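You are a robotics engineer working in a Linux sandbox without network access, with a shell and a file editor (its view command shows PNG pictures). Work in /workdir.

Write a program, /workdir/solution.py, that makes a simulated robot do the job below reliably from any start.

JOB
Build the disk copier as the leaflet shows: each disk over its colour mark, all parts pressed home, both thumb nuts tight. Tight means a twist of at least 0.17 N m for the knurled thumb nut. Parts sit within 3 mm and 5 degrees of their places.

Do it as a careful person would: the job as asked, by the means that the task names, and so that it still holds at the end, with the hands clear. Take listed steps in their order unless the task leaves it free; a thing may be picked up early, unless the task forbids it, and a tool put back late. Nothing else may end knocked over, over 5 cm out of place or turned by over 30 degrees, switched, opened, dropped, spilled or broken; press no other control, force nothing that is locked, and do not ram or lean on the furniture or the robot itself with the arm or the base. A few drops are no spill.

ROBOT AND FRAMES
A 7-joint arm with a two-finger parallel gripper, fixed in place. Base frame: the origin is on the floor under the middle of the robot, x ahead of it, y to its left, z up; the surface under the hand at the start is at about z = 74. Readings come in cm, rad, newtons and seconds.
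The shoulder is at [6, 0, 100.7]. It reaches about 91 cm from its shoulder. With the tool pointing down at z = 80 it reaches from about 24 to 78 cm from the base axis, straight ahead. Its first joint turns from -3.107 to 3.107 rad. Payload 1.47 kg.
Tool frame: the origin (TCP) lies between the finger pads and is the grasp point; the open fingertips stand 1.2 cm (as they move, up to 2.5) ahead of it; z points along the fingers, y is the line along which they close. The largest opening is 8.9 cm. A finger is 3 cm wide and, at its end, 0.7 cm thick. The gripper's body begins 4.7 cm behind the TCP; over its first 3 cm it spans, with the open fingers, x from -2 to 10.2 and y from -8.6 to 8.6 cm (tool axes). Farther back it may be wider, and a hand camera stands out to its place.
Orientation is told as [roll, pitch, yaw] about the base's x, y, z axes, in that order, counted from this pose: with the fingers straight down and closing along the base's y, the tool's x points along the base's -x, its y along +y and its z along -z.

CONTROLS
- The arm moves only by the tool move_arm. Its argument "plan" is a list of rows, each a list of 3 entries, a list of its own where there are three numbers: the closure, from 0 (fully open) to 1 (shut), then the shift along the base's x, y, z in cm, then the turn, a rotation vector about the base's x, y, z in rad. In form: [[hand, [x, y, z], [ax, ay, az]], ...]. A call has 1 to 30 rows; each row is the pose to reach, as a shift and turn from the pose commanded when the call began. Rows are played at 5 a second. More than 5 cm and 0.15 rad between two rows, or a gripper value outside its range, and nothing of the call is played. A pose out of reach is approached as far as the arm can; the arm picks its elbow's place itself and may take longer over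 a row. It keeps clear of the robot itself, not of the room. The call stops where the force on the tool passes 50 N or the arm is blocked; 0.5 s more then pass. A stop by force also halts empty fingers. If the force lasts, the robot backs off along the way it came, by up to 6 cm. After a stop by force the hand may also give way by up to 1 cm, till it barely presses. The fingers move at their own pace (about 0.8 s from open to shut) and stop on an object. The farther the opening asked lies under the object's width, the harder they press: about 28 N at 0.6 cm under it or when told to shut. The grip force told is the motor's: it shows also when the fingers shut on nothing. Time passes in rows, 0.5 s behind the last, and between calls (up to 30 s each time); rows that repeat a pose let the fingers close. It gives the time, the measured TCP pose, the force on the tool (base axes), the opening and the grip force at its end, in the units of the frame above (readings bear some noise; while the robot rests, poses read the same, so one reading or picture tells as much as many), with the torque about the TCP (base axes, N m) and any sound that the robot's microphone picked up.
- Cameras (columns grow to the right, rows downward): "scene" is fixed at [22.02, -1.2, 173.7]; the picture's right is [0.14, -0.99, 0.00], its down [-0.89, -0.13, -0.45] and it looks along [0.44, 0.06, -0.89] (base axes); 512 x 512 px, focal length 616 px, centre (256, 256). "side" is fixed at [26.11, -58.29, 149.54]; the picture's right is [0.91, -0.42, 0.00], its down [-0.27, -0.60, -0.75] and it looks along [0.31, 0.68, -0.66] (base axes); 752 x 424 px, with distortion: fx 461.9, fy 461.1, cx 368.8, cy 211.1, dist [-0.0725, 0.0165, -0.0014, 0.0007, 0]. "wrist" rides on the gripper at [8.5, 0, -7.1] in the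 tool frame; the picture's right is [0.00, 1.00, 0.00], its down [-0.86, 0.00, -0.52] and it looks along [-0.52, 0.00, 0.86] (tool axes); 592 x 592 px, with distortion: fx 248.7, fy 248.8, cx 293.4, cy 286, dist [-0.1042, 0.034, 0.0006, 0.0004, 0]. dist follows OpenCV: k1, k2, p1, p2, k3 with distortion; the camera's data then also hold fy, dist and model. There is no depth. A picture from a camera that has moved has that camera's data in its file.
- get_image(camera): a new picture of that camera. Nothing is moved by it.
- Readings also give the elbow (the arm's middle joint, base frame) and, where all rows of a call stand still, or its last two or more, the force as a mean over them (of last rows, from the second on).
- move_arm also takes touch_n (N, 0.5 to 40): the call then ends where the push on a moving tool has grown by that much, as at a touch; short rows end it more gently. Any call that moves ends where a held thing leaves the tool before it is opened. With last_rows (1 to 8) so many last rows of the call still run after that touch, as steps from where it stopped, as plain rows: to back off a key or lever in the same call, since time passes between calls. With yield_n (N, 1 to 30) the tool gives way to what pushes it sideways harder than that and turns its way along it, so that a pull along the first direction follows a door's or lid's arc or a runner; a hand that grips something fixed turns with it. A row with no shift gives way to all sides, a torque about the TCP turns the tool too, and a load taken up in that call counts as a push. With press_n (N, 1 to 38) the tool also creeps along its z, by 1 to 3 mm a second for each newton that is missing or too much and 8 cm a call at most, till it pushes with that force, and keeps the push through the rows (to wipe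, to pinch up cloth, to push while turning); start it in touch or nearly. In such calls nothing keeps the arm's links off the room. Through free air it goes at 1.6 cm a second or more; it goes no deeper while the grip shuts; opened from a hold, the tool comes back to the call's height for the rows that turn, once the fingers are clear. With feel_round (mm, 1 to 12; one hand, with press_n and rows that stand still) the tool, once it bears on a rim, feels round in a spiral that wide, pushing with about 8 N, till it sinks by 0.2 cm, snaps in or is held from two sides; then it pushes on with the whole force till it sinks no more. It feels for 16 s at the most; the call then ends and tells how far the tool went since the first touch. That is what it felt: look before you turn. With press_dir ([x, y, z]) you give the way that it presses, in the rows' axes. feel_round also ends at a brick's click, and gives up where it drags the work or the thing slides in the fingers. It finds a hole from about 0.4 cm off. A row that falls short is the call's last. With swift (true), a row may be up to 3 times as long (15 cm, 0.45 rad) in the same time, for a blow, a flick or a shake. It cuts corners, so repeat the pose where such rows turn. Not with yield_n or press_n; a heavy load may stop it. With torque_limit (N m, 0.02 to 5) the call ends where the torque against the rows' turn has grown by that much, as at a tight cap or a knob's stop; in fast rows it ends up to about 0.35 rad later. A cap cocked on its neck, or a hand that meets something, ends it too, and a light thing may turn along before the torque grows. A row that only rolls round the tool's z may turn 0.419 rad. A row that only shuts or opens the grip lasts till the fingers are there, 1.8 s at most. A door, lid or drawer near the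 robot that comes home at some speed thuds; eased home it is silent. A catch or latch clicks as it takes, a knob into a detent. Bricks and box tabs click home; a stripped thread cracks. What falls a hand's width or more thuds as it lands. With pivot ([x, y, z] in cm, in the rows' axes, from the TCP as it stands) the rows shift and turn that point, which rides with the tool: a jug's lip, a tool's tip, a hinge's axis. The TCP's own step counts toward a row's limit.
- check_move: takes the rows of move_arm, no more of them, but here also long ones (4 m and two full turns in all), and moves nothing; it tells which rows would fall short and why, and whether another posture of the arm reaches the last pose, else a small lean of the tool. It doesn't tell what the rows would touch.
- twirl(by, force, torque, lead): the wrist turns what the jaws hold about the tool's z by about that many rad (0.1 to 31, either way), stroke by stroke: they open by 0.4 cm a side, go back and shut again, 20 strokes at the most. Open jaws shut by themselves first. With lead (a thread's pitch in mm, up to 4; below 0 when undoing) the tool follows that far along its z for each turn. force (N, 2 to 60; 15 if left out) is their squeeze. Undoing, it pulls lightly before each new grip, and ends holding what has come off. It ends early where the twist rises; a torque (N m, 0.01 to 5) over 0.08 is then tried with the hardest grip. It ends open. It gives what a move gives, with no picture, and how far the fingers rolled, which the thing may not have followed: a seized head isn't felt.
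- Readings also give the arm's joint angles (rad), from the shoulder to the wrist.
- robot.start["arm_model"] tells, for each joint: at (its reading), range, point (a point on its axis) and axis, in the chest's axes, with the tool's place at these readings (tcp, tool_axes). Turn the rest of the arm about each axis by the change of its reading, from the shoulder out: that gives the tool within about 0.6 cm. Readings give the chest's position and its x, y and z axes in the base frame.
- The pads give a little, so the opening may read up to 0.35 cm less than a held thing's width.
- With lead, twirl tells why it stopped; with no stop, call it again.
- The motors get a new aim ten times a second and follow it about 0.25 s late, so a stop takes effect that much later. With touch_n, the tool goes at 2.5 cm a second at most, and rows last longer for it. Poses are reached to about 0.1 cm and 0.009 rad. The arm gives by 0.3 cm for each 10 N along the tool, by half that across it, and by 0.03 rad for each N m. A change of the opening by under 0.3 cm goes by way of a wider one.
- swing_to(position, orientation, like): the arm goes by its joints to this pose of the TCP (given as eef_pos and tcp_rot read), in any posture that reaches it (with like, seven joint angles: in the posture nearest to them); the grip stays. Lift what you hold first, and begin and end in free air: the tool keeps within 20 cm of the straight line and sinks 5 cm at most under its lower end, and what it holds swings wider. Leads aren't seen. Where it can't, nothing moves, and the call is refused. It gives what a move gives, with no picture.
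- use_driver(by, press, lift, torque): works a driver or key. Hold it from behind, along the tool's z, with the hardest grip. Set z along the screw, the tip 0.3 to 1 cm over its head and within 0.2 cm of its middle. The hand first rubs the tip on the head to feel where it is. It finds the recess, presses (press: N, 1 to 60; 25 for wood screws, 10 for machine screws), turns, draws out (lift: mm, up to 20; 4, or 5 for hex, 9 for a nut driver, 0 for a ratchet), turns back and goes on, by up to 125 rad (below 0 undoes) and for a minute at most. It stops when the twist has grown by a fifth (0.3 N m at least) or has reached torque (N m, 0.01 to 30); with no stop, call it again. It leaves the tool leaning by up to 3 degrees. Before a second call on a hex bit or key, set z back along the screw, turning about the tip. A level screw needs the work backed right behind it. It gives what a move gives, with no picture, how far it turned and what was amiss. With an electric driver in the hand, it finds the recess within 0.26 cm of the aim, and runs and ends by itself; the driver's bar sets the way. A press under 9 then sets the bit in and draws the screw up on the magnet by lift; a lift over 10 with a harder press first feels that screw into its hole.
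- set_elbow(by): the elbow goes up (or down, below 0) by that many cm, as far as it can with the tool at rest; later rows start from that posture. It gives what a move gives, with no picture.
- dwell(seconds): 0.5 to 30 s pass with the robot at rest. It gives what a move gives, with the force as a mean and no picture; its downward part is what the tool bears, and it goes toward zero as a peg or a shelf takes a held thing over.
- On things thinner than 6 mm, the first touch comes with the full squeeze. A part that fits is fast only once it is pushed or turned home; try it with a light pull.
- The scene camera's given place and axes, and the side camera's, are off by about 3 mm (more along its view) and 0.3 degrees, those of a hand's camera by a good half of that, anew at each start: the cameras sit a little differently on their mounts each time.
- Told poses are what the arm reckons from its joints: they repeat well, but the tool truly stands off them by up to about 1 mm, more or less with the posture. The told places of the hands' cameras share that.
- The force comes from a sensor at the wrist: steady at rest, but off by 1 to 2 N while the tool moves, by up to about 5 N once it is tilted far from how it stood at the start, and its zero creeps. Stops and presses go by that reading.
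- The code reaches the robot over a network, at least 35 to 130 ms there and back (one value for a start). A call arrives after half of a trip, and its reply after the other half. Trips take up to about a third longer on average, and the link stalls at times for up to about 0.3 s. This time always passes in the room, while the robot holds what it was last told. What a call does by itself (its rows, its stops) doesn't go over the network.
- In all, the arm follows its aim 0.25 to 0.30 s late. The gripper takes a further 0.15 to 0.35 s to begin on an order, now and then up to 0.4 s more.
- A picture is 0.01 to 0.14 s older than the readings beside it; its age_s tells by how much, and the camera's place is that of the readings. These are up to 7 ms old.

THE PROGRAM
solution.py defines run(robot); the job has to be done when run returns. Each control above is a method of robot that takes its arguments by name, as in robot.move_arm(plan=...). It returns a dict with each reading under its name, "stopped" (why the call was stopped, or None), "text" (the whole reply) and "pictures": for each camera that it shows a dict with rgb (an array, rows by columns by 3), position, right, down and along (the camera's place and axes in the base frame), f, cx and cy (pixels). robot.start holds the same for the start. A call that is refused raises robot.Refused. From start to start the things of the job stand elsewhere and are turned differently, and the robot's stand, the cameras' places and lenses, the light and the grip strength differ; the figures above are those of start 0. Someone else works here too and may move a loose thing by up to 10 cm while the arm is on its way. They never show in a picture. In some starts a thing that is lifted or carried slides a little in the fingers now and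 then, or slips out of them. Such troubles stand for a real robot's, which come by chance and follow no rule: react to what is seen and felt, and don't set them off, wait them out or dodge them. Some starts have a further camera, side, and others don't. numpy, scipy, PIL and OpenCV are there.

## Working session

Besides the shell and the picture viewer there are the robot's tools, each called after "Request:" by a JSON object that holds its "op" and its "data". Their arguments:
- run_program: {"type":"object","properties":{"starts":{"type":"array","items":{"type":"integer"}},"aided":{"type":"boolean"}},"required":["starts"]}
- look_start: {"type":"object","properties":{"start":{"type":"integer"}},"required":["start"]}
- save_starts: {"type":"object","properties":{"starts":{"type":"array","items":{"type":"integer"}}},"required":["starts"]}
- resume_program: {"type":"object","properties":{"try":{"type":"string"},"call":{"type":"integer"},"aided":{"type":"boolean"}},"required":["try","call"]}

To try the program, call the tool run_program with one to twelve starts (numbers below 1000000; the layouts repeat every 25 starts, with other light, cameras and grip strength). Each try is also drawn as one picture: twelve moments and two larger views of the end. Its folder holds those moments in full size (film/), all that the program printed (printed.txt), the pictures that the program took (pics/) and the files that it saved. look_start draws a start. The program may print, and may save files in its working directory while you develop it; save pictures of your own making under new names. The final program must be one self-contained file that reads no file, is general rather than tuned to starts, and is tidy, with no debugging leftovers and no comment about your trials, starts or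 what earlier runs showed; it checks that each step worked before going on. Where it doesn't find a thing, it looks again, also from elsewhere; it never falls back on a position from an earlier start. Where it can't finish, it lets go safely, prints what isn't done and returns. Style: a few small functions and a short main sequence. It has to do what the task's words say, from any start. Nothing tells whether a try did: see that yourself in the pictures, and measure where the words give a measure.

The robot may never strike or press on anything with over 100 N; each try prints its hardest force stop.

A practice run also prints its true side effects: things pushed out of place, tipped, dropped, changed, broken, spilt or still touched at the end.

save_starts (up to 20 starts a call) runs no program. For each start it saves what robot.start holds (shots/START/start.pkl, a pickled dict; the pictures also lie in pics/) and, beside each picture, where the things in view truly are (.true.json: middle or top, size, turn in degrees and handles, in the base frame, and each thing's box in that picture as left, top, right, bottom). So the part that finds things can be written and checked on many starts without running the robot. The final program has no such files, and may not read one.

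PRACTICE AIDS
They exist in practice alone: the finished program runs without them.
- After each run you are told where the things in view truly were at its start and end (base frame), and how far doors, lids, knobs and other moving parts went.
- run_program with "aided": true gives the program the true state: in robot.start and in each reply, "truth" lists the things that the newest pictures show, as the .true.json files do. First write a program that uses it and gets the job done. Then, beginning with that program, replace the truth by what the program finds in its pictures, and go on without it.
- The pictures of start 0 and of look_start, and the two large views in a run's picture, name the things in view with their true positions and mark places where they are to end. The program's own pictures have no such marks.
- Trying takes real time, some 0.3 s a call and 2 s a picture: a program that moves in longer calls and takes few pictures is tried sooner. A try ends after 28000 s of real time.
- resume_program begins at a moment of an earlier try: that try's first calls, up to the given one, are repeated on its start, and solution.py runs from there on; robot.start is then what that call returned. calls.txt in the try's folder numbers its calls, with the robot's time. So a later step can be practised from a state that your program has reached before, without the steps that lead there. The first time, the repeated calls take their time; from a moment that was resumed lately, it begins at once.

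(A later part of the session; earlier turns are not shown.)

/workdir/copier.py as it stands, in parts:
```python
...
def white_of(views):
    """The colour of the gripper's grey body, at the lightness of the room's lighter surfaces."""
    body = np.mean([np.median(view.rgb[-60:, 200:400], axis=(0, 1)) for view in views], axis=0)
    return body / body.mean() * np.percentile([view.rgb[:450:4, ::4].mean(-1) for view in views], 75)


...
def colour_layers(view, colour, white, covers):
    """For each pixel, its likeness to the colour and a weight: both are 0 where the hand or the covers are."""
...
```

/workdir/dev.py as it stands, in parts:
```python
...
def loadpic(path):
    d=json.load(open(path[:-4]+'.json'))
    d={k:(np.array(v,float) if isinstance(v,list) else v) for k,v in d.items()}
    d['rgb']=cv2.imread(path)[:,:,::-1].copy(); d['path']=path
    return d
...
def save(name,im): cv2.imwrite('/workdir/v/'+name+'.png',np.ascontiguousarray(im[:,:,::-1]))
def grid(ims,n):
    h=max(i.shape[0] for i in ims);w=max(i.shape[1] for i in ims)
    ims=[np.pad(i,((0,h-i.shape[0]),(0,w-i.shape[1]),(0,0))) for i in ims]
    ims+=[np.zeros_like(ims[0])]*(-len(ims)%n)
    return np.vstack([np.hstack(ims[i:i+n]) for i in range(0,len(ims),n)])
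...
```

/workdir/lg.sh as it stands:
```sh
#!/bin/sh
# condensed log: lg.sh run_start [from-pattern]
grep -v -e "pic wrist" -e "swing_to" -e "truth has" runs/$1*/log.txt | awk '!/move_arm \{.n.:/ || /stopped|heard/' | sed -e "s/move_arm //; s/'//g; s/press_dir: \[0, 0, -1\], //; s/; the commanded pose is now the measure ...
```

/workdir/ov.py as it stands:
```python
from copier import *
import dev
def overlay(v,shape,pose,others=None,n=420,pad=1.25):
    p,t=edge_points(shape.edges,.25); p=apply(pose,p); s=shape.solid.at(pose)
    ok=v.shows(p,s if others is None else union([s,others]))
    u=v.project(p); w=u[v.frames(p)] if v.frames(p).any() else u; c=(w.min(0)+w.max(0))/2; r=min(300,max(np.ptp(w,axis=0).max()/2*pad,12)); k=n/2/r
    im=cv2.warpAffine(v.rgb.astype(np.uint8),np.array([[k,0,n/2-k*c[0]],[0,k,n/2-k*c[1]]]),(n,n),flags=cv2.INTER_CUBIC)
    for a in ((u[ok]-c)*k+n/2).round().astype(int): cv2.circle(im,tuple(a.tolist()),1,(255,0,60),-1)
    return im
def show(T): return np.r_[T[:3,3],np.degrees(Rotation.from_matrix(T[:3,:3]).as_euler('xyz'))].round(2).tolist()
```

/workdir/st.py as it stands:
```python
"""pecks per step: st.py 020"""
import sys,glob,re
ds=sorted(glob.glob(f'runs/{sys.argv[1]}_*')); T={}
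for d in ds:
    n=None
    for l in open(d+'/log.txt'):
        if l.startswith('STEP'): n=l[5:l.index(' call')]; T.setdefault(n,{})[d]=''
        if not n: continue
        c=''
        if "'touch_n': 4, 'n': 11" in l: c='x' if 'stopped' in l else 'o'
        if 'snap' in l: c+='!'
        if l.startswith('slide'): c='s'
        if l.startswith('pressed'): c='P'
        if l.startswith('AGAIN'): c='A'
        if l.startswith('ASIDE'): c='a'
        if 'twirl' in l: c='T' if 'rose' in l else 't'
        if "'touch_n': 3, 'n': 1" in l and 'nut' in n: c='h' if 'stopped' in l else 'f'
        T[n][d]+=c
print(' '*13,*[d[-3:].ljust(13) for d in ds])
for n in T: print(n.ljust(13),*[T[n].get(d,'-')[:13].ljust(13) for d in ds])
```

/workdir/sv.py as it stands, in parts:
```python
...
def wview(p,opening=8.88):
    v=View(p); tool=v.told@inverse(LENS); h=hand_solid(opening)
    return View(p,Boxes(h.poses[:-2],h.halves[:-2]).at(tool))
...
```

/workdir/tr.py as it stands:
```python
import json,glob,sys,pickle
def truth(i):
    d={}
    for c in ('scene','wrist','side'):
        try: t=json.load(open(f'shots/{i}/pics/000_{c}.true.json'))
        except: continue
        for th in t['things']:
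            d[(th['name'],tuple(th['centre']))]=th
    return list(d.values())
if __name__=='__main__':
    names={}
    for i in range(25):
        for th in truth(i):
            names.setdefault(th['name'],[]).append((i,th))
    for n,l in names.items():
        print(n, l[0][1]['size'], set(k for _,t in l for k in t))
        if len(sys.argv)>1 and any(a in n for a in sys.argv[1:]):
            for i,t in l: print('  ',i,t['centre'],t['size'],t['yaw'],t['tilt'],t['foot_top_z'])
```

```bash
cd /workdir && python st.py 020; ./lg.sh 020_start306 | sed -n '/STEP left nut/,$p' | cut -c1-260 | head -120
```

```text
              300           305           306           309           311           315           316           317          
power module  x!            sx!           aax!          Ax!           asAx!         ax!           x!            sx!          
heat sink     aaAax!        ax!           aax!          x!            x!            x!            x!            x!           
outer memory  x!            x!            x!            x!            x!            x!            x!            x!           
inner memory  x!            x!            x!            x!            x!            x!            x!            x!           
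fan           xxsxxo        so            o             so            xxsxxxo       o             sx            o            
boot stick    sx!           x!            x!            sx!           x!            x!            x!            sx!          
dust filter   o             o             o             o             o             o             o             so           
back wall     o             o             o             o             soxso         o             o             xxsxo        
front wall    o             o             o             o             o             o             o             o            
red disk      xxsxxxxxxxxxx xxsxxxxxxxxxx o!            o!            xxsxxxo!      xxsxxxxo!     o!            xxsxxxxxxxxxx
orange disk   o!P           -             o!P           so!P          o!P           o!P           o!P           -            
yellow disk   o!            -             o!            o!            Ao!           o!            Ao!           -            
green disk    o!            -             o!            o!            so!           o!            o!            -            
blue disk     o!            -             o!            o!            so!           o!            o!            -            
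white disk    o!            -             o!            o!            o!            o!            o!            -            
top bar       o             -             o             ao            o             aao           aAao          -            
left nut      httTT         -             Afffffffhtttt ahAhttTT      httTT         shttTT        htttttATT     -            
right nut     httTT         -             -             httTt         Ahttttt       AhttTT        httTT         -            
STEP left nut call 495
PLAN left nut 1.91 2.4 [0.0,0.0,2.75,0.0,0.0,-75.0] 0 cpu 0.1
refit left nut [0.01,0.02,-0.0,0.0,-0.0,0.02] 0.91 61
refit left nut [-0.0,0.0,-0.0,0.0,-0.0,0.0] 0.46 122
  #502 {touch_n: 6,n: 5,d: [-0.0,-0.0,-2.05]} [-17.75,-54.34,78.57] F [0.6,-0.1,-0.5] M [0.03,0.07,0.02] o 3.25 0.2
PRINT Trouble with the left nut: the fingers did not get the left nut.
AGAIN left nut call 506
refit base [0.03,0.0,0.0,0.02,-0.0,0.08] 0.68 1126 T [-0.01,-0.04,-0.05] yaw -0.2 tilt 0
refit base [0.03,0.0,0.0,0.02,-0.0,0.08] 0.68 1127 T [-0.01,-0.04,-0.05] yaw -0.2 tilt 0
refit tray [-0.1,-0.03,-0.0,-0.0,-0.0,0.13] 0.82 1481
refit tray [-0.1,-0.03,-0.0,-0.0,-0.0,0.14] 0.82 1480
refit rack [-0.04,-0.02,-0.0,0.02,0.01,0.08] 0.77 659
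refit rack [-0.04,-0.02,-0.0,0.02,0.01,0.08] 0.77 659
refit left nut [0.03,-0.03,-0.99,-0.03,-0.14,-0.0] 0.19 163
locate left nut [-27.4 -41.3  74.7] 4 2.34 [-27.62,-41.3,74.0,-0.0,0.0,-100.4] cpu 19.7
locate right nut [-24.4 -53.7  76.4] 4 2.24 [-24.58,-53.78,75.81,0.0,-0.0,64.85] cpu 20.2
PLAN left nut 1.96 2.4 [0.0,0.0,2.75,0.0,0.0,-150.0] 3 cpu 0.0
refit left nut [0.04,0.04,-0.0,0.0,-0.0,-0.01] 0.85 61
refit left nut [-0.04,-0.05,0.0,0.0,0.0,0.02] 0.81 122
  #570 {touch_n: 6,n: 5,d: [-0.04,0.05,-2.05]} [-27.66,-41.3,76.72] F [0.1,-0.3,-0.2] M [0.05,0.02,0.02] o 3.19 0.0
inhand same [0.78,0.81,0.84] 
refit base [0.06,-0.0,-0.0,0.0,0.0,-0.02] 0.75 94 T [0.05,-0.05,-0.05] yaw -0.2 tilt 0
inhand same [0.83,0.83,0.84] 
refit base [-0.01,-0.02,0.0,-0.0,0.0,-0.01] 0.83 94 T [0.04,-0.06,-0.05] yaw -0.2 tilt 0
  #579 {touch_n: 4,n: 12,d: [-0.0,0.0,-1.5]} [14.96,-51.39,92.02] F [0.5,-0.9,1.7] M [0.03,0.08,0.03] o 2.39 27.9
  #581 {touch_n: 3,n: 10,d: [0.0,0.0,0.8]} [14.98,-51.41,92.66] F [0.1,-0.3,-0.4] M [0.07,0.0,0.02] o 2.39 28.0
  #583 {touch_n: 4,n: 12,d: [-0.0,0.0,-1.5]} [15.06,-51.47,92.59] F [0.1,0.1,0.4] M [0.06,0.02,0.02] o 2.39 28.3 row 9: touch the 
  #585 {touch_n: 3,n: 10,d: [0.0,0.0,0.8]} [15.06,-51.48,93.26] F [0.5,-0.2,-0.5] M [0.03,0.07,0.02] o 2.39 27.7
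  #587 {touch_n: 4,n: 13,d: [-0.0,0.0,-1.5]} [14.94,-51.29,92.0] F [0.7,-0.2,0.4] M [0.04,0.08,0.03] o 2.39 27.0 row 13: touch the
  #589 {touch_n: 3,n: 10,d: [0.0,0.0,0.8]} [14.93,-51.3,92.75] F [0.1,-0.1,-0.2] M [0.03,0.0,0.02] o 2.39 27.4
  #591 {touch_n: 4,n: 12,d: [-0.0,0.0,-1.5]} [14.87,-51.6,92.58] F [0.2,0.2,0.0] M [0.03,0.04,0.03] o 2.39 28.3 row 9: touch the 
  #593 {touch_n: 3,n: 10,d: [0.0,0.0,0.8]} [14.8,-51.6,93.23] F [0.5,0.0,-0.8] M [0.0,0.07,0.02] o 2.39 27.8
  #595 {touch_n: 4,n: 12,d: [-0.0,0.0,-1.5]} [15.13,-51.42,92.61] F [0.7,0.1,0.1] M [0.04,0.1,0.02] o 2.39 27.8 row 9: touch the 
  #597 {touch_n: 3,n: 10,d: [0.0,0.0,0.8]} [15.15,-51.36,93.27] F [0.2,-0.5,-0.4] M [0.1,0.03,0.02] o 2.39 28.0
  #599 {touch_n: 4,n: 12,d: [-0.0,0.0,-1.5]} [14.77,-51.35,92.59] F [0.6,0.1,0.1] M [0.06,0.11,0.03] o 2.39 27.7 row 9: touch the 
  #601 {touch_n: 3,n: 10,d: [0.0,0.0,0.8]} [14.74,-51.34,93.29] F [0.6,-0.3,-0.4] M [0.05,0.08,0.02] o 2.39 28.1
  #603 {touch_n: 4,n: 12,d: [-0.0,0.0,-1.5]} [15.02,-51.72,92.6] F [0.6,0.3,0.5] M [0.03,0.09,0.03] o 2.39 27.6 row 9: touch the 
  #605 {touch_n: 3,n: 10,d: [0.0,0.0,0.8]} [15.01,-51.72,93.32] F [0.4,-0.4,-0.6] M [0.07,0.07,0.02] o 2.39 27.9
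  #607 {touch_n: 4,n: 13,d: [-0.0,0.0,-1.5]} [15.01,-51.28,92.01] F [-0.1,-1.0,0.4] M [0.08,0.06,0.03] o 2.39 27.7 row 13: touch the
  #609 {touch_n: 3,n: 10,d: [0.0,0.0,0.8]} [14.98,-51.31,92.0] F [0.0,-1.5,0.6] M [0.06,0.04,0.01] o 2.39 28.1 row 2: touch the 
  #616 {touch_n: 6,n: 6,d: [0.0,0.0,-3.0]} [15.0,-51.39,92.34] F [0.6,-0.5,-0.2] M [0.08,0.07,0.02] o 3.19 0.1
  #617 twirl {by: 25.132741228718345,lead: 0.8,torque: 0.22} [14.9,-51.36,92.3] F [0.5,-0.5,-0.5] M [0.08,0.08,0.02] o 3.69 0.0 fingers rolled: 17.279 strokes: 7
  #618 {touch_n: 6,n: 3,d: [0.06,-0.04,-0.09]} [14.98,-51.35,92.15] F [0.9,-0.4,-0.3] M [0.07,0.13,0.03] o 3.69 0.0
  #619 twirl {by: 12.566370614359172,lead: 0.8,torque: 0.22} [14.92,-51.44,92.08] F [0.6,-0.7,-0.5] M [0.13,0.08,0.03] o 3.69 0.0 fingers rolled: 12.566 strokes: 5
  #620 {touch_n: 6,n: 3,d: [0.04,0.04,0.13]} [14.97,-51.28,92.15] F [0.8,-0.4,-0.8] M [0.08,0.09,0.03] o 3.69 0.2
  #621 twirl {by: 12.566370614359172,lead: 0.8,torque: 0.22} [14.94,-51.36,92.1] F [0.9,-0.6,-0.3] M [0.09,0.13,0.02] o 3.55 0.0 fingers rolled: 12.566 strokes: 5
  #622 {touch_n: 6,n: 3,d: [0.02,-0.04,0.11]} [14.96,-51.36,92.22] F [1.1,-0.6,-0.5] M [0.09,0.16,0.01] o 3.55 0.1
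  #623 twirl {by: 12.566370614359172,lead: 0.8,torque: 0.22} [15.01,-51.41,92.09] F [0.6,-0.3,-0.5] M [0.06,0.1,0.02] o 3.44 0.0 fingers rolled: 12.566 strokes: 5
  #624 {touch_n: 6,n: 3,d: [-0.05,0.01,0.12]} [15.01,-51.39,92.16] F [0.6,-0.6,-0.9] M [0.1,0.08,0.02] o 3.44 0.1
  #625 twirl {by: 12.566370614359172,lead: 0.8,torque: 0.22} [14.96,-51.4,92.11] F [0.7,-0.5,-0.7] M [0.09,0.09,0.02] o 3.44 0.1 fingers rolled: 12.566 strokes: 5
PRINT Trouble with the left nut: the left nut does not get tight.
AGAIN left nut call 629
refit base [-0.05,0.03,0.0,0.0,0.0,-0.09] 0.67 1097 T [-0.01,-0.03,-0.05] yaw -0.1 tilt 0
refit base [-0.06,0.03,0.0,0.0,0.0,-0.09] 0.67 1097 T [-0.01,-0.03,-0.05] yaw -0.1 tilt 0
refit tray [-0.01,-0.0,-0.0,0.01,-0.01,-0.01] 0.78 1531
refit tray [-0.01,-0.0,-0.0,0.01,-0.01,-0.01] 0.78 1531
refit rack [0.0,-0.01,-0.0,0.01,0.0,-0.11] 0.8 669
refit rack [0.0,-0.01,-0.0,0.01,0.0,-0.11] 0.8 669
refit left nut [0.04,-0.02,-0.04,0.07,0.01,-0.01] 0.95 184
locate right nut [-24.4 -53.7  76.3] 4 2.28 [-24.58,-53.79,75.81,0.0,-0.0,90.74] cpu 17.6
  #678 {touch_n: 6,n: 6,d: [0.0,0.0,-3.0]} [14.99,-51.42,92.32] F [0.5,-0.3,-0.5] M [0.06,0.07,0.02] o 3.25 0.0
  #679 twirl {by: 25.132741228718345,lead: 0.8,torque: 0.22} [14.9,-51.42,92.29] F [0.5,-0.7,-0.5] M [0.11,0.08,0.02] o 3.55 0.0 fingers rolled: 20.071 strokes: 7
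  #680 {touch_n: 6,n: 3,d: [0.11,-0.03,-0.08]} [15.01,-51.42,92.24] F [0.5,-0.5,-0.5] M [0.09,0.08,0.01] o 3.55 0.1
  #681 twirl {by: 12.566370614359172,lead: 0.8,torque: 0.22} [14.97,-51.38,92.19] F [0.4,-0.4,-0.7] M [0.07,0.07,0.01] o 3.44 0.0 fingers rolled: 12.566 strokes: 5
  #682 {touch_n: 6,n: 3,d: [0.04,-0.07,0.02]} [14.97,-51.46,92.16] F [0.9,-0.5,-0.6] M [0.09,0.12,0.02] o 3.44 0.0
  #683 twirl {by: 12.566370614359172,lead: 0.8,torque: 0.22} [14.9,-51.35,92.13] F [0.5,-0.4,-0.4] M [0.07,0.09,0.02] o 3.44 0.0 fingers rolled: 12.566 strokes: 5
  #684 {touch_n: 6,n: 3,d: [0.11,-0.1,0.08]} [15.02,-51.41,92.12] F [0.7,-0.3,-0.3] M [0.06,0.1,0.02] o 3.44 0.0
  #685 twirl {by: 12.566370614359172,lead: 0.8,torque: 0.22} [14.91,-51.33,92.22] F [0.5,-0.1,-0.9] M [0.03,0.08,0.02] o 3.44 0.1 fingers rolled: 12.566 strokes: 5
  #686 {touch_n: 6,n: 3,d: [0.1,-0.12,-0.01]} [15.04,-51.44,92.21] F [0.7,-0.4,-0.9] M [0.07,0.1,0.01] o 3.44 0.1
  #687 twirl {by: 12.566370614359172,lead: 0.8,torque: 0.22} [14.93,-51.35,92.14] F [0.9,-0.2,-0.7] M [0.06,0.15,0.02] o 3.44 0.1 fingers rolled: 12.566 strokes: 5
PRINT Trouble with the left nut: the left nut does not get tight.
AGAIN left nut call 691
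refit base [0.0,-0.02,0.0,0.01,-0.01,-0.01] 0.69 1104 T [-0.01,-0.05,-0.05] yaw -0.1 tilt 0
refit base [0.0,-0.02,0.0,0.01,-0.01,-0.02] 0.69 1104 T [-0.01,-0.05,-0.05] yaw -0.1 tilt 0
refit tray [-0.01,-0.02,-0.0,0.01,-0.0,0.02] 0.76 1530
refit tray [-0.01,-0.02,-0.0,0.01,-0.0,0.02] 0.76 1530
refit rack [-0.0,-0.0,-0.0,0.02,0.01,0.03] 0.8 669
refit rack [-0.0,-0.0,-0.0,0.02,0.01,0.03] 0.8 669
refit left nut [0.09,-0.11,-0.05,0.05,0.01,0.01] 0.97 180
locate right nut [-24.6 -53.9  76.3] 4 2.27 [-24.58,-53.79,75.8,-0.0,0.0,-22.28] cpu 14.2
  #740 {touch_n: 6,n: 6,d: [0.0,0.0,-3.0]} [15.02,-51.44,92.32] F [0.2,-0.3,-0.3] M [0.05,0.04,0.01] o 3.25 0.0
  #741 twirl {by: 25.132741228718345,lead: 0.8,torque: 0.22} [14.85,-51.39,92.19] F [0.4,0.2,-0.5] M [0.0,0.06,0.02] o 3.59 0.0 fingers rolled: 20.071 strokes: 7
  #742 {touch_n: 6,n: 3,d: [0.16,-0.04,0.02]} [15.05,-51.38,92.22] F [0.4,-0.2,-0.8] M [0.05,0.07,0.01] o 3.59 0.1
  #743 twirl {by: 12.566370614359172,lead: 0.8,torque: 0.22} [14.94,-51.35,92.14] F [0.6,0.2,-0.7] M [-0.01,0.09,0.02] o 3.59 0.1 fingers rolled: 12.566 strokes: 5
  #744 {touch_n: 6,n: 3,d: [0.07,-0.08,0.07]} [14.99,-51.36,92.16] F [0.4,0.0,-0.5] M [0.03,0.07,0.02] o 3.59 0.1
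  #745 twirl {by: 12.566370614359172,lead: 0.8,torque: 0.22} [15.07,-51.45,92.18] F [0.2,0.0,-0.5] M [0.03,0.05,0.01] o 3.69 0.1 fingers rolled: 12.566 strokes: 5
  #746 {touch_n: 6,n: 3,d: [-0.06,0.02,0.03]} [14.98,-51.46,92.14] F [0.3,0.1,-0.2] M [0.01,0.05,0.01] o 3.69 0.0
  #747 twirl {by: 12.566370614359172,lead: 0.8,torque: 0.22} [14.99,-51.36,92.16] F [0.3,0.0,-0.5] M [0.02,0.05,0.01] o 3.55 0.0 fingers rolled: 12.566 strokes: 5
  #748 {touch_n: 6,n: 3,d: [0.02,-0.07,0.05]} [15.07,-51.45,92.14] F [0.4,-0.1,-0.2] M [0.04,0.07,0.01] o 3.55 0.1
  #749 twirl {by: 12.566370614359172,lead: 0.8,torque: 0.22} [15.04,-51.36,92.02] F [0.5,-0.1,-0.4] M [0.04,0.08,0.02] o 3.55 0.1 fingers rolled: 12.566 strokes: 5
PRINT Trouble with the left nut: the left nut does not get tight.
AGAIN left nut call 753
refit base [0.0,0.01,0.0,0.0,-0.01,-0.0] 0.67 1103 T [-0.01,-0.03,-0.05] yaw -0.1 tilt 0
refit base [0.0,0.01,0.0,0.0,-0.01,0.0] 0.67 1102 T [-0.01,-0.03,-0.05] yaw -0.1 tilt 0
refit tray [-0.01,0.01,-0.0,0.0,0.01,-0.01] 0.77 1530
refit tray [-0.01,0.01,-0.0,0.0,0.01,-0.01] 0.77 1530
refit rack [0.01,0.01,-0.0,0.01,0.0,-0.01] 0.8 673
refit rack [0.01,0.01,-0.0,0.01,0.0,-0.01] 0.8 673
refit left nut [-0.01,-0.07,-0.03,0.04,-0.1,-0.0] 0.91 246
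locate right nut [-24.6 -53.8  76.2] 4 2.27 [-24.59,-53.8,75.81,0.0,0.0,67.83] cpu 17.7
  #802 {touch_n: 6,n: 6,d: [0.0,0.0,-3.0]} [15.05,-51.45,92.38] F [-0.2,-0.1,0.0] M [0.03,-0.02,0.02] o 3.25 0.0
  #803 twirl {by: 25.132741228718345,lead: 0.8,torque: 0.22} [14.92,-51.45,92.27] F [-0.3,0.4,0.4] M [-0.04,-0.03,0.01] o 3.65 0.0 fingers rolled: 20.071 strokes: 7
  #804 {touch_n: 6,n: 3,d: [0.09,0.01,-0.07]} [15.06,-51.45,92.19] F [-0.6,0.0,0.1] M [0.01,-0.08,0.02] o 3.65 0.1
  #805 twirl {by: 12.566370614359172,lead: 0.8,torque: 0.22} [15.05,-51.36,92.15] F [-0.6,-0.1,0.0] M [0.03,-0.09,0.01] o 3.55 0.0 fingers rolled: 12.566 strokes: 5
  #806 {touch_n: 6,n: 3,d: [-0.04,-0.08,0.05]} [15.03,-51.45,92.16] F [0.1,-0.1,-0.1] M [0.03,0.03,0.0] o 3.55 0.0
  #807 twirl {by: 12.566370614359172,lead: 0.8,torque: 0.22} [14.97,-51.32,92.13] F [-0.4,0.2,-0.1] M [-0.01,-0.06,0.02] o 3.44 0.2 fingers rolled: 12.566 strokes: 5
  #808 {touch_n: 6,n: 3,d: [0.04,-0.12,0.07]} [15.04,-51.45,92.14] F [0.0,0.7,-0.1] M [-0.08,0.0,0.02] o 3.44 0.1
  #809 twirl {by: 12.566370614359172,lead: 0.8,torque: 0.22} [14.95,-51.22,92.09] F [-0.2,0.8,0.1] M [-0.1,-0.03,0.01] o 3.44 0.1 fingers rolled: 12.566 strokes: 5
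  #810 {touch_n: 6,n: 3,d: [0.06,-0.22,0.11]} [15.06,-51.47,92.19] F [-0.1,0.7,-0.1] M [-0.08,-0.02,0.01] o 3.44 0.2
  #811 twirl {by: 12.566370614359172,lead: 0.8,torque: 0.22} [14.97,-51.38,92.09] F [0.2,0.3,0.1] M [-0.03,0.03,0.02] o 3.44 0.0 fingers rolled: 12.566 strokes: 5
PRINT Trouble with the left nut: the left nut does not get tight.
AGAIN left nut call 815
refit base [-0.02,-0.01,0.0,0.01,0.0,0.01] 0.69 1104 T [-0.03,-0.04,-0.05] yaw -0.1 tilt 0
refit base [-0.02,-0.01,0.0,0.01,0.0,0.01] 0.69 1105 T [-0.03,-0.04,-0.05] yaw -0.1 tilt 0
refit tray [0.0,-0.01,-0.0,0.0,-0.01,-0.04] 0.77 1531
refit tray [0.0,-0.01,-0.0,0.0,-0.01,-0.04] 0.77 1531
refit rack [-0.04,-0.01,-0.0,0.01,0.01,0.01] 0.8 666
refit rack [-0.04,-0.01,-0.0,0.01,0.01,0.01] 0.8 666
refit left nut [0.04,-0.06,-0.05,0.01,0.02,0.01] 0.97 184
locate right nut [-24.6 -53.7  76.3] 4 2.3 [-24.58,-53.8,75.81,0.0,-0.0,-2.49] cpu 19.3
```

```bash
cd /workdir && grep -h "no room" runs/020_start316/log.txt | cut -c1-600; grep -n "PRINT" runs/020_start3*/log.txt | cut -c1-220; grep -n "hardest at [4-9][0-9]" runs/020_start311/log.txt | head -3 | cut -c1-700
```

```text
  #631 twirl {'by': 12.566370614359172, 'lead': 0.8, 'torque': 0.22} t 1610.0 [38.96, 10.49, 92.1] F [-0.5, -0.4, 0.3] M [0.03, -0.07, -0.01] o 2.36 26.2 fingers rolled: 3.316 strokes: 5 stopped: the arm has no room for the strokes
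  #633 twirl {'by': 12.566370614359172, 'lead': 0.8, 'torque': 0.22} t 1631.6 [38.96, 10.49, 92.11] F [-0.5, -0.4, 0.5] M [0.03, -0.07, -0.02] o 2.36 25.7 fingers rolled: 0.0 strokes: 3 stopped: the arm has no room for the strokes
  #635 twirl {'by': 12.566370614359172, 'lead': 0.8, 'torque': 0.22} t 1655.3 [38.96, 10.49, 92.12] F [-0.6, -0.5, 0.5] M [0.03, -0.08, -0.02] o 2.36 25.8 fingers rolled: 0.0 strokes: 3 stopped: the arm has no room for the strokes
runs/020_start300/log.txt:30:PRINT Looking again: the base was not found.
runs/020_start300/log.txt:88:PRINT Looking again: the base does not show clearly.
runs/020_start300/log.txt:309:PRINT Trouble with the heat sink: the fingers did not get the heat sink.
runs/020_start300/log.txt:1027:PRINT The copier is built, and both nuts are tight.
runs/020_start305/log.txt:522:PRINT Trouble with the red disk: the red disk does not go in.
runs/020_start305/log.txt:696:PRINT Trouble with the red disk: the red disk does not go in.
runs/020_start305/log.txt:827:PRINT Trouble with the red disk: it slipped out of the fingers.
runs/020_start305/log.txt:969:PRINT Trouble with the red disk: the fingers cannot get at the red disk.
runs/020_start305/log.txt:1278:PRINT Trouble with the red disk: the red disk was not found.
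runs/020_start305/log.txt:1588:PRINT Trouble with the red disk: the red disk was not found.
runs/020_start305/log.txt:1589:PRINT Stopped, since the red disk could not be fitted. Not done: red disk, orange disk, yellow disk, green disk, blue disk, white disk, top bar, left nut, right nut.
runs/020_start306/log.txt:754:PRINT Trouble with the left nut: the fingers did not get the left nut.
runs/020_start306/log.txt:894:PRINT Trouble with the left nut: the left nut does not get tight.
runs/020_start306/log.txt:966:PRINT Trouble with the left nut: the left nut does not get tight.
runs/020_start306/log.txt:1038:PRINT Trouble with the left nut: the left nut does not get tight.
runs/020_start306/log.txt:1110:PRINT Trouble with the left nut: the left nut does not get tight.
runs/020_start306/log.txt:1182:PRINT Trouble with the left nut: the left nut does not get tight.
runs/020_start306/log.txt:1183:PRINT Stopped, since the left nut could not be fitted. Not done: left nut, right nut.
runs/020_start309/log.txt:168:PRINT Trouble with the power module: it slipped out of the fingers.
runs/020_start309/log.txt:828:PRINT Trouble with the left nut: the fingers did not get the left nut.
runs/020_start309/log.txt:986:PRINT The copier is built, and both nuts are tight.
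runs/020_start311/log.txt:179:PRINT Trouble with the power module: the power module is not where it was.
runs/020_start311/log.txt:690:PRINT Trouble with the yellow disk: it slipped out of the fingers.
runs/020_start311/log.txt:981:PRINT Trouble with the right nut: it slipped out of the fingers.
runs/020_start311/log.txt:1081:PRINT Trouble with the right nut: the right nut does not get tight.
runs/020_start311/log.txt:1085:PRINT Trouble with the right nut: the robot refused: it found no way there; nothing moved.
runs/020_start311/log.txt:1089:PRINT Trouble with the right nut: the robot refused: it found no way there; nothing moved.
runs/020_start311/log.txt:1093:PRINT Trouble with the right nut: the robot refused: it found no way there; nothing moved.
runs/020_start311/log.txt:1097:PRINT Trouble with the right nut: the robot refused: it found no way there; nothing moved.
runs/020_start311/log.txt:1098:PRINT Stopped, since the right nut could not be fitted. Not done: right nut.
runs/020_start315/log.txt:792:PRINT Trouble with the right nut: there is no clear way for the arm.
runs/020_start315/log.txt:890:PRINT The copier is built, and both nuts are tight.
runs/020_start316/log.txt:513:PRINT Trouble with the yellow disk: it slipped out of the fingers.
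runs/020_start316/log.txt:722:PRINT Trouble with the top bar: the fingers cannot get at the right nut.
runs/020_start316/log.txt:901:PRINT Trouble with the left nut: the left nut does not get tight.
runs/020_start316/log.txt:1016:PRINT The copier is built, and both nuts are tight.
runs/020_start317/log.txt:501:PRINT Trouble with the red disk: the red disk does not go in.
runs/020_start317/log.txt:672:PRINT Trouble with the red disk: the red disk does not go in.
runs/020_start317/log.txt:847:PRINT Trouble with the red disk: the red disk does not go in.
runs/020_start317/log.txt:1020:PRINT Trouble with the red disk: the red disk does not go in.
runs/020_start317/log.txt:1316:PRINT Trouble with the red disk: the red disk does not go in.
runs/020_start317/log.txt:1619:PRINT Trouble with the red disk: the red disk was not found.
runs/020_start317/log.txt:1620:PRINT Stopped, since the red disk could not be fitted. Not done: red disk, orange disk, yellow disk, green disk, blue disk, white disk, top bar, left nut, right nut.
170:  #126 swing_to {} t 368.4 [55.88, -24.16, 78.11] F [-0.1, 2.0, 3.6] M [-0.33, 0.28, -0.26] o 2.2 27.5 stops so far: 1, the hardest at 61 N stopped: the force on the tool passed its limit at 61 N (the readings are from after the stop); the commanded pose is now the measured one
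174:  #128 move_arm {'touch_n': 3, 'n': 15, 'd': [-0.02, -0.02, -3.03]} t 369.6 [55.86, -24.17, 78.1] F [-0.7, 1.6, 2.6] M [-0.18, 0.17, -0.17] o 2.2 27.6 stops so far: 1, the hardest at 61 N stopped in row 3: touch the 
175:  #129 move_arm {'n': 3, 'd': [0.0, 0.0, 0.0]} t 371.0 [55.92, -24.1, 78.1] F [-0.8, 1.5, 1.9] M [-0.23, 0.15, -0.24] o 2.68 0.0 stops so far: 1, the hardest at 61 N
```

```bash
cd /workdir && ./lg.sh 020_start300 | sed -n '1,/STEP power/p' | cut -c1-200 | head -90
```

```text
order [0 2 4 5 3 1] 0.12
order [3 0 5 2 4 1] 0.56
refit tray [0.02,0.01,-0.0,-0.01,-0.01,1.12] 0.49 1193
refit rack [0.1,0.29,-0.0,0.02,0.03,-0.34] 0.48 1625
order [3 0 5 2 4 1] 0.65
AT tray [67.23,-18.7,74.0,-0.01,-0.01,-89.16]
AT rack [60.97,26.52,74.0,0.02,0.03,-88.94]
PRINT Looking again: the base was not found.
order [4 3 5 2 0 1] 0.1
order [3 0 5 2 4 1] 0.51
refit tray [-0.1,-0.04,-0.0,-0.02,-0.01,-0.12] 0.54 1162
refit rack [0.25,-0.07,-0.0,0.0,0.01,-0.15] 0.55 1646
order [3 0 5 2 4 1] 0.63
order [2 5 3 1 0 4] 0.03
order [1 2 3 0 4 5] 0.05
refit top bar [-0.96,0.27,0.0,0.0,-0.01,-0.61] 0.5 1766 T [13.67,0.09,-0.0] yaw 0.5 tilt 0
refit base [0.24,-0.21,0.3,0.59,-0.17,-0.33] 0.34 586 T [-7.38,1.52,-0.35] yaw -0.6 tilt 0
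refit base [0.58,0.77,0.05,0.32,-0.24,1.79] 0.33 582 T [-8.4,1.86,-0.1] yaw -2.7 tilt 0
refit base [-0.1,0.68,0.54,-0.69,-0.26,0.06] 0.31 627 T [-8.45,1.17,-0.59] yaw -1.0 tilt 0
refit base [0.01,0.79,-0.5,0.28,-0.19,0.24] 0.3 570 T [-8.43,1.3,0.45] yaw -1.2 tilt 0
refit base [-0.35,-0.06,0.28,0.36,0.21,-0.1] 0.32 623 T [-7.56,0.99,-0.33] yaw -0.9 tilt 0
AT tray [67.13,-18.69,74.0,-0.02,-0.01,-89.03]
AT rack [60.89,26.37,74.0,0.0,0.01,-88.52]
AT base [71.57,2.19,74.0,-0.01,-0.0,-90.04] T [-7.68,1.31,-0.05] yaw -1.0 tilt 0
AT top bar [61.13,3.91,75.2,0.0,-0.01,-90.49] T [13.67,0.09,-0.0] yaw 0.5 tilt 0
AT bar rests [61.13,3.91,75.2,0.0,-0.01,-90.49]
AT first leaflet [83.8,4.02,74.0,0.0,0.0,-88.99]
AT second leaflet [84.29,-55.31,74.0,0.0,0.0,-91.59]
AT third leaflet [79.11,73.59,74.0,0.0,0.0,-90.36]
PRINT Looking again: the base does not show clearly.
order [3 0 5 2 4 1] 0.49
order [1 3 0 2 5 4] 0.12
refit tray [-0.08,-0.11,-0.0,-0.02,-0.01,0.43] 0.49 1150
refit rack [0.02,0.13,-0.0,0.02,0.02,-0.77] 0.5 1614
order [3 0 5 2 4 1] 0.56
order [1 3 5 0 4 2] 0.03
order [0 1 2 3 4 5] 0.51
refit top bar [0.28,-0.18,-0.02,-0.0,0.0,-0.21] 0.66 1681 T [0.21,0.11,0.02] yaw -0.0 tilt 0
refit base [-0.11,0.09,-0.35,-0.0,-0.09,-0.09] 0.82 570 T [-0.02,-0.07,0.3] yaw -0.3 tilt 0
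refit base [-0.03,-0.03,-0.37,0.0,-0.05,0.05] 0.77 575 T [0.1,0.02,0.32] yaw -0.5 tilt 0
refit base [0.13,-0.0,-0.39,-0.17,-0.07,-0.08] 0.82 574 T [0.05,0.17,0.34] yaw -0.3 tilt 0
refit base [0.11,0.19,-0.3,0.09,-0.02,-0.11] 0.74 573 T [-0.11,0.17,0.25] yaw -0.3 tilt 0
refit base [0.0,0.22,-0.32,0.33,0.14,-0.2] 0.77 578 T [-0.11,0.08,0.27] yaw -0.2 tilt 0
order [0 1 2 3 4 5] 0.77
refit tray [0.03,0.24,-0.0,-0.01,-0.01,0.11] 0.78 4141
refit rack [-0.03,0.07,-0.0,-0.01,0.04,-0.06] 0.75 2862
refit top bar [0.04,-0.24,-0.0,-0.01,-0.0,-0.1] 0.74 5159 T [-0.03,0.07,0.02] yaw 0.1 tilt 0
locate fan [51.8  6.5 76.8] 4 1.49 [51.74,6.47,73.99,0.0,-0.0,-11.94] T [-0.04,0.03,0.01] yaw 0.9 tilt 0 cpu 5.5
locate power module [51.8  6.5 76.8] 4 0.75 [50.32,4.79,78.51,97.02,-1.92,92.43] T [22.79,-33.73,-3.5] yaw -19.4 tilt 0 cpu 3.6
locate power module [ 74.  -29.   74.7] 4 1.98 [74.01,-28.95,74.02,-0.0,0.0,-106.77] T [-0.01,0.05,-0.02] yaw -0.2 tilt 0 cpu 4.8
locate heat sink [79.3  6.3 75.4] 4 1.58 [78.37,5.88,75.2,-140.39,90.0,-108.33] T [-0.02,0.09,0.0] yaw 50.3 tilt 90 cpu 7.0
locate left nut [79.3  6.3 75.4] 4 1.12 [78.36,6.73,75.11,90.0,0.0,78.25] cpu 12.4
locate left nut [47.4  4.2 74.7] 4 2.32 [47.34,4.15,74.0,0.0,0.0,7.69] cpu 11.9
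locate right nut [ 57.5 -25.4  76.4] 4 2.27 [57.49,-25.52,75.81,0.0,0.0,-111.27] cpu 11.1
AT tray [67.35,-18.77,74.0,-0.04,-0.02,-89.12]
AT rack [61.01,26.62,74.0,0.01,0.06,-88.66]
AT base [63.93,3.42,74.0,-0.0,-0.01,-90.69] T [-0.03,0.08,-0.05] yaw -0.3 tilt 0
AT top bar [74.83,3.93,75.18,-0.01,0.0,89.91] T [-0.03,0.07,0.02] yaw 0.1 tilt 0
AT bar rests [74.59,3.89,75.18,-0.0,0.0,90.01]
AT first leaflet [83.55,4.11,74.0,0.0,0.0,-89.3]
AT second leaflet [79.16,74.08,74.0,0.0,0.0,-90.44]
AT third leaflet [83.79,-55.72,74.0,0.0,0.0,-91.36]
AT battery [58.56,-51.26,74.0,0.0,0.0,90.7]
AT cell holder [58.55,-33.87,74.0,0.0,0.0,91.71]
AT fan [51.74,6.47,73.99,0.0,-0.0,-11.94] T [-0.04,0.03,0.01] yaw 0.9 tilt 0
AT power module [74.01,-28.95,74.02,-0.0,0.0,-106.77] T [-0.01,0.05,-0.02] yaw -0.2 tilt 0
AT heat sink [78.37,5.88,75.2,-140.39,90.0,-108.33] T [-0.02,0.09,0.0] yaw 50.3 tilt 90
AT left nut [47.34,4.15,74.0,0.0,0.0,7.69]
AT right nut [57.49,-25.52,75.81,0.0,0.0,-111.27]
STEP power module call 174
```

```bash
cd /workdir && cat sv.py t27.py | head -80; sed -n 1,30p runs/020_start300/log.txt | cut -c1-160; sed -n 160,180p runs/020_start311/log.txt | cut -c1-260
```

```text
"""survey data set"""
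from tw import *
from tr import truth
import dev
STARTS=[102,131,158,111,138,165,116,142,103,130,162,123]
def wview(p,opening=8.88):
    v=View(p); tool=v.told@inverse(LENS); h=hand_solid(opening)
    return View(p,Boxes(h.poses[:-2],h.halves[:-2]).at(tool))
def views(s,run='018'): return [wview(p) for p in dev.pics(f'{run}_start{s}')[1:]]
import pickle,glob
class Off(Scout):
    def __init__(s,run):
        s.d=glob.glob(f'/workdir/runs/{run}')[0]; s.looks=pickle.load(open(s.d+'/looks.pkl','rb')); s.held=None
        n,spot,ks,poses,fx,s.mount,s.white,r=s.looks[0]
        s.all=[wview(p).correct(s.mount) for p in dev.pics(run)]; s.views=s.all[1:min(ks)]
        s.bench=Bench(); s.at(0)
        s.T=truth(int(s.d.split('start')[1])%25)
    def at(s,i):
        n,spot,ks,poses,fx,_,_,r=s.looks[i]; s.bench.poses=dict(poses); s.bench.poses.setdefault('bar rests',poses['top bar']); return n,spot,[s.all[k] for k in ks],r
from sv import *
import sys,time
from ov import show
import dx,copier
def tr(o,n,pose):
    o.R=type('R',(),{'truth':o.T}); return dx.J.true(o,n,pose)
for s in sys.argv[2:]:
    o=Off(f'{sys.argv[1]}_start{s}'); print('==',s); t=time.time()
    o.find_others(("battery","cell holder"),o.views); F=o.bench.middle()
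    print({n:show(inverse(F)@o.bench.poses[n]) for n in ("battery","cell holder") if n in o.bench.poses},round(time.time()-t,1))
    closes={tuple(l[2]):l[1] for l in o.looks}
    missing=["fan","power module","heat sink",*NUTS]; loc=copier.locate
    def l2(shape,*a):
        r=loc(shape,*a); n=[k for k in SHAPES if SHAPES[k] is shape][0]; print('     ',n,round(r[0],2),show(r[1]),*tr(o,n,r[1])); return r
    copier.locate=l2; barred=[]
    while missing and len(barred)<3:
        t=time.time(); spot=o.guess(missing[0],o.views,barred); ks=min(closes,key=lambda k:np.linalg.norm(closes[k]-spot)); d=np.linalg.norm(closes[ks]-spot)
        print('  ',missing[0],spot.round(1),'close looks',round(d,1),round(time.time()-t,1))
        alike=[name for name in missing if SHAPES[name].colour == SHAPES[missing[0]].colour and name != NUTS[NUTS[0] in missing]]
        f=o.identify(alike,spot,[o.all[k] for k in ks] if d<5 else o.views[7:])
        if f: o.bench.put(*f); missing.remove(f[0])
        else: barred.append(box(1.5,1.5,5).at(shift(spot)))
    copier.locate=loc
  #1 move_arm {'n': 3, 'd': [0.0, 0.0, 0.0]} t 1.2 [25.28, 27.13, 99.23] F [0.0, -0.1, -0.1] M [0.02, 0.0, -0.01] o 8.87 0.1
  #2 move_arm {'n': 6, 'd': [0.0, 0.0, 5.77]} t 3.0 [25.25, 27.11, 105.03] F [0.4, -0.4, -0.6] M [0.07, 0.06, -0.01] o 8.87 0.1
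  #3 swing_to {} t 3.8 [25.25, 27.1, 105.01] F [0.4, -0.6, -0.5] M [0.09, 0.06, -0.01] o 8.87 0.1
  #4 move_arm {'n': 30, 'd': [28.6, -41.63, 1.8]} t 10.4 [53.88, -14.46, 106.76] F [0.2, -0.1, -0.6] M [0.02, 0.04, -0.01] o 8.87 0.1
  #5 move_arm {'n': 14, 'd': [-7.53, -24.38, -1.8]} t 13.8 [46.32, -38.87, 105.02] F [0.3, -0.3, -0.7] M [0.06, 0.05, 0.01] o 8.87 0.0
  #6 swing_to {} t 15.4 [46.31, -38.9, 105.03] F [0.1, -0.3, -0.6] M [0.05, 0.01, -0.01] o 8.87 0.0
  #7 pic wrist
  #8 move_arm {'n': 8, 'd': [9.68, 13.65, 0.0]} t 17.7 [55.99, -25.19, 104.99] F [0.3, -0.5, -0.5] M [0.08, 0.06, 0.0] o 8.87 0.0
  #9 pic wrist
  #10 move_arm {'n': 8, 'd': [5.22, 15.9, 0.0]} t 19.9 [61.23, -9.28, 104.99] F [0.2, -0.4, -0.7] M [0.06, 0.03, 0.0] o 8.87 0.0
  #11 swing_to {} t 21.0 [61.24, -9.27, 104.99] F [0.2, -0.4, -0.7] M [0.07, 0.04, 0.0] o 8.87 0.0
  #12 pic wrist
  #13 move_arm {'n': 8, 'd': [0.28, 16.73, 0.0]} t 23.3 [61.51, 7.43, 104.95] F [0.4, -0.5, -0.5] M [0.09, 0.06, 0.01] o 8.87 0.0
  #14 pic wrist
  #15 move_arm {'n': 8, 'd': [-4.68, 16.07, 0.0]} t 25.6 [56.82, 23.47, 104.97] F [0.0, -0.5, -0.6] M [0.06, 0.01, 0.02] o 8.87 0.0
  #16 swing_to {} t 26.7 [56.83, 23.46, 105.06] F [-0.3, -0.3, -0.8] M [0.04, -0.05, 0.0] o 8.87 0.0
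  #17 pic wrist
  #18 move_arm {'n': 8, 'd': [-9.22, 13.97, 0.0]} t 29.0 [47.57, 37.47, 105.01] F [0.1, -0.4, -0.3] M [0.07, 0.01, 0.01] o 8.87 0.1
  #19 pic wrist
  #20 move_arm {'n': 8, 'd': [-12.93, 10.62, 0.0]} t 31.3 [34.68, 48.1, 105.01] F [0.0, -0.3, -1.0] M [0.06, 0.0, 0.0] o 8.87 0.1
  #21 swing_to {} t 32.4 [34.71, 48.1, 105.01] F [0.3, -0.2, -0.7] M [0.04, 0.04, 0.0] o 8.87 0.0
  #22 pic wrist
order [0 2 4 5 3 1] 0.12
order [3 0 5 2 4 1] 0.56
refit tray [0.02, 0.01, -0.0, -0.01, -0.01, 1.12] 0.49 1193
refit rack [0.1, 0.29, -0.0, 0.02, 0.03, -0.34] 0.48 1625
order [3 0 5 2 4 1] 0.65
AT tray [67.23, -18.7, 74.0, -0.01, -0.01, -89.16]
AT rack [60.97, 26.52, 74.0, 0.02, 0.03, -88.94]
PRINT Looking again: the base was not found.
  #118 move_arm {'n': 3, 'd': [0.0, 0.0, 0.0]} t 352.6 [74.16, -33.9, 93.15] F [-0.4, -0.4, -1.4] M [-0.04, -0.12, 0.05] o 3.04 0.0
  #119 pic wrist
refit power module [0.04, 0.02, -0.01, 0.0, -0.09, -0.09] 0.94 137 T [-0.02, -0.07, -0.02] yaw 0.2 tilt 44
  #120 move_arm {'n': 6, 'd': [1.82, -0.86, -12.44]} t 354.5 [75.98, -34.76, 80.74] F [-0.2, -0.2, -0.9] M [-0.04, -0.08, 0.04] o 3.04 0.1
  #121 pic wrist
refit power module [-0.01, 0.02, -0.01, -0.0, 0.08, 0.08] 0.92 252 T [0.0, -0.09, -0.03] yaw 0.1 tilt 44
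  #122 move_arm {'touch_n': 6, 'n': 5, 'd': [-0.02, 0.02, -2.93]} t 356.8 [75.99, -34.71, 77.75] F [-0.5, -0.1, -1.3] M [-0.07, -0.12, 0.04] o 3.04 0.1
  #123 move_arm {'n': 3, 'd': [0.0, 0.0, 0.0]} t 358.8 [75.99, -34.71, 77.77] F [-0.2, 0.0, -0.9] M [-0.09, -0.07, 0.02] o 2.2 27.7
  #124 move_arm {'n': 6, 'd': [0.0, 0.0, 2.5]} t 360.6 [76.0, -34.78, 80.25] F [-0.3, -0.2, -1.2] M [-0.05, -0.09, 0.04] o 2.2 27.3
  #125 move_arm {'n': 28, 'd': [-18.68, 11.49, -0.06]} t 366.9 [57.3, -23.23, 80.19] F [-0.7, 1.5, 1.1] M [-0.2, 0.1, -0.22] o 2.2 27.7
  #126 swing_to {} t 368.4 [55.88, -24.16, 78.11] F [-0.1, 2.0, 3.6] M [-0.33, 0.28, -0.26] o 2.2 27.5 stops so far: 1, the hardest at 61 N stopped: the force on the tool passed its limit at 61 N (the readings are from after the stop); the commanded pose is no
  #127 pic wrist
slide 0.83
inhand [-0.0, -0.03, 0.83, -0.0, 0.0, 0.0] [0.13, 0.46, 0.57] TAKEN T [0.1, 0.07, -0.27] yaw -0.2 tilt 0
  #128 move_arm {'touch_n': 3, 'n': 15, 'd': [-0.02, -0.02, -3.03]} t 369.6 [55.86, -24.17, 78.1] F [-0.7, 1.6, 2.6] M [-0.18, 0.17, -0.17] o 2.2 27.6 stops so far: 1, the hardest at 61 N stopped in row 3: touch the 
  #129 move_arm {'n': 3, 'd': [0.0, 0.0, 0.0]} t 371.0 [55.92, -24.1, 78.1] F [-0.8, 1.5, 1.9] M [-0.23, 0.15, -0.24] o 2.68 0.0 stops so far: 1, the hardest at 61 N
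  #130 move_arm {'n': 4, 'd': [0.0, 0.0, 2.51]} t 372.6 [55.91, -23.97, 80.66] F [-0.7, 1.7, 1.8] M [-0.22, 0.16, -0.25] o 2.68 0.0 stops so far: 1, the hardest at 61 N
  #131 pic wrist
refit power module [0.28, 0.07, 0.0, -0.0, -0.0, -1.89] 0.33 115 T [-0.97, -1.0, -0.0] yaw -3.1 tilt 0
PRINT Trouble with the power module: the power module is not where it was.
  #132 move_arm {'n': 3, 'd': [0.0, 0.0, 0.0]} t 374.3 [55.89, -23.99, 80.54] F [-0.5, 1.4, 2.1] M [-0.25, 0.2, -0.21] o 3.2 0.0 stops so far: 1, the hardest at 61 N
```

```bash
cd /workdir && cat > t40.py <<'E'
from sv import *
import sys
run=sys.argv[1]
P=sorted(glob.glob(f'/workdir/runs/{run}/pics/*_wrist.png'))[1:8]
V=[wview(dev.loadpic(p)) for p in P]
w=white_of(V); print(w)
out=[]
for v in V[2:5]:
    out.append(v.rgb); 
for v in V[2:5]:
    l=colour_layers(v,'dark',w,[]); out.append(np.uint8(np.dstack([l[...,0]*255]*3)))
dev.save('a',dev.grid(out,3))
E
python t40.py 020_start300
```

```text
[162.758 168.389 170.852]
```

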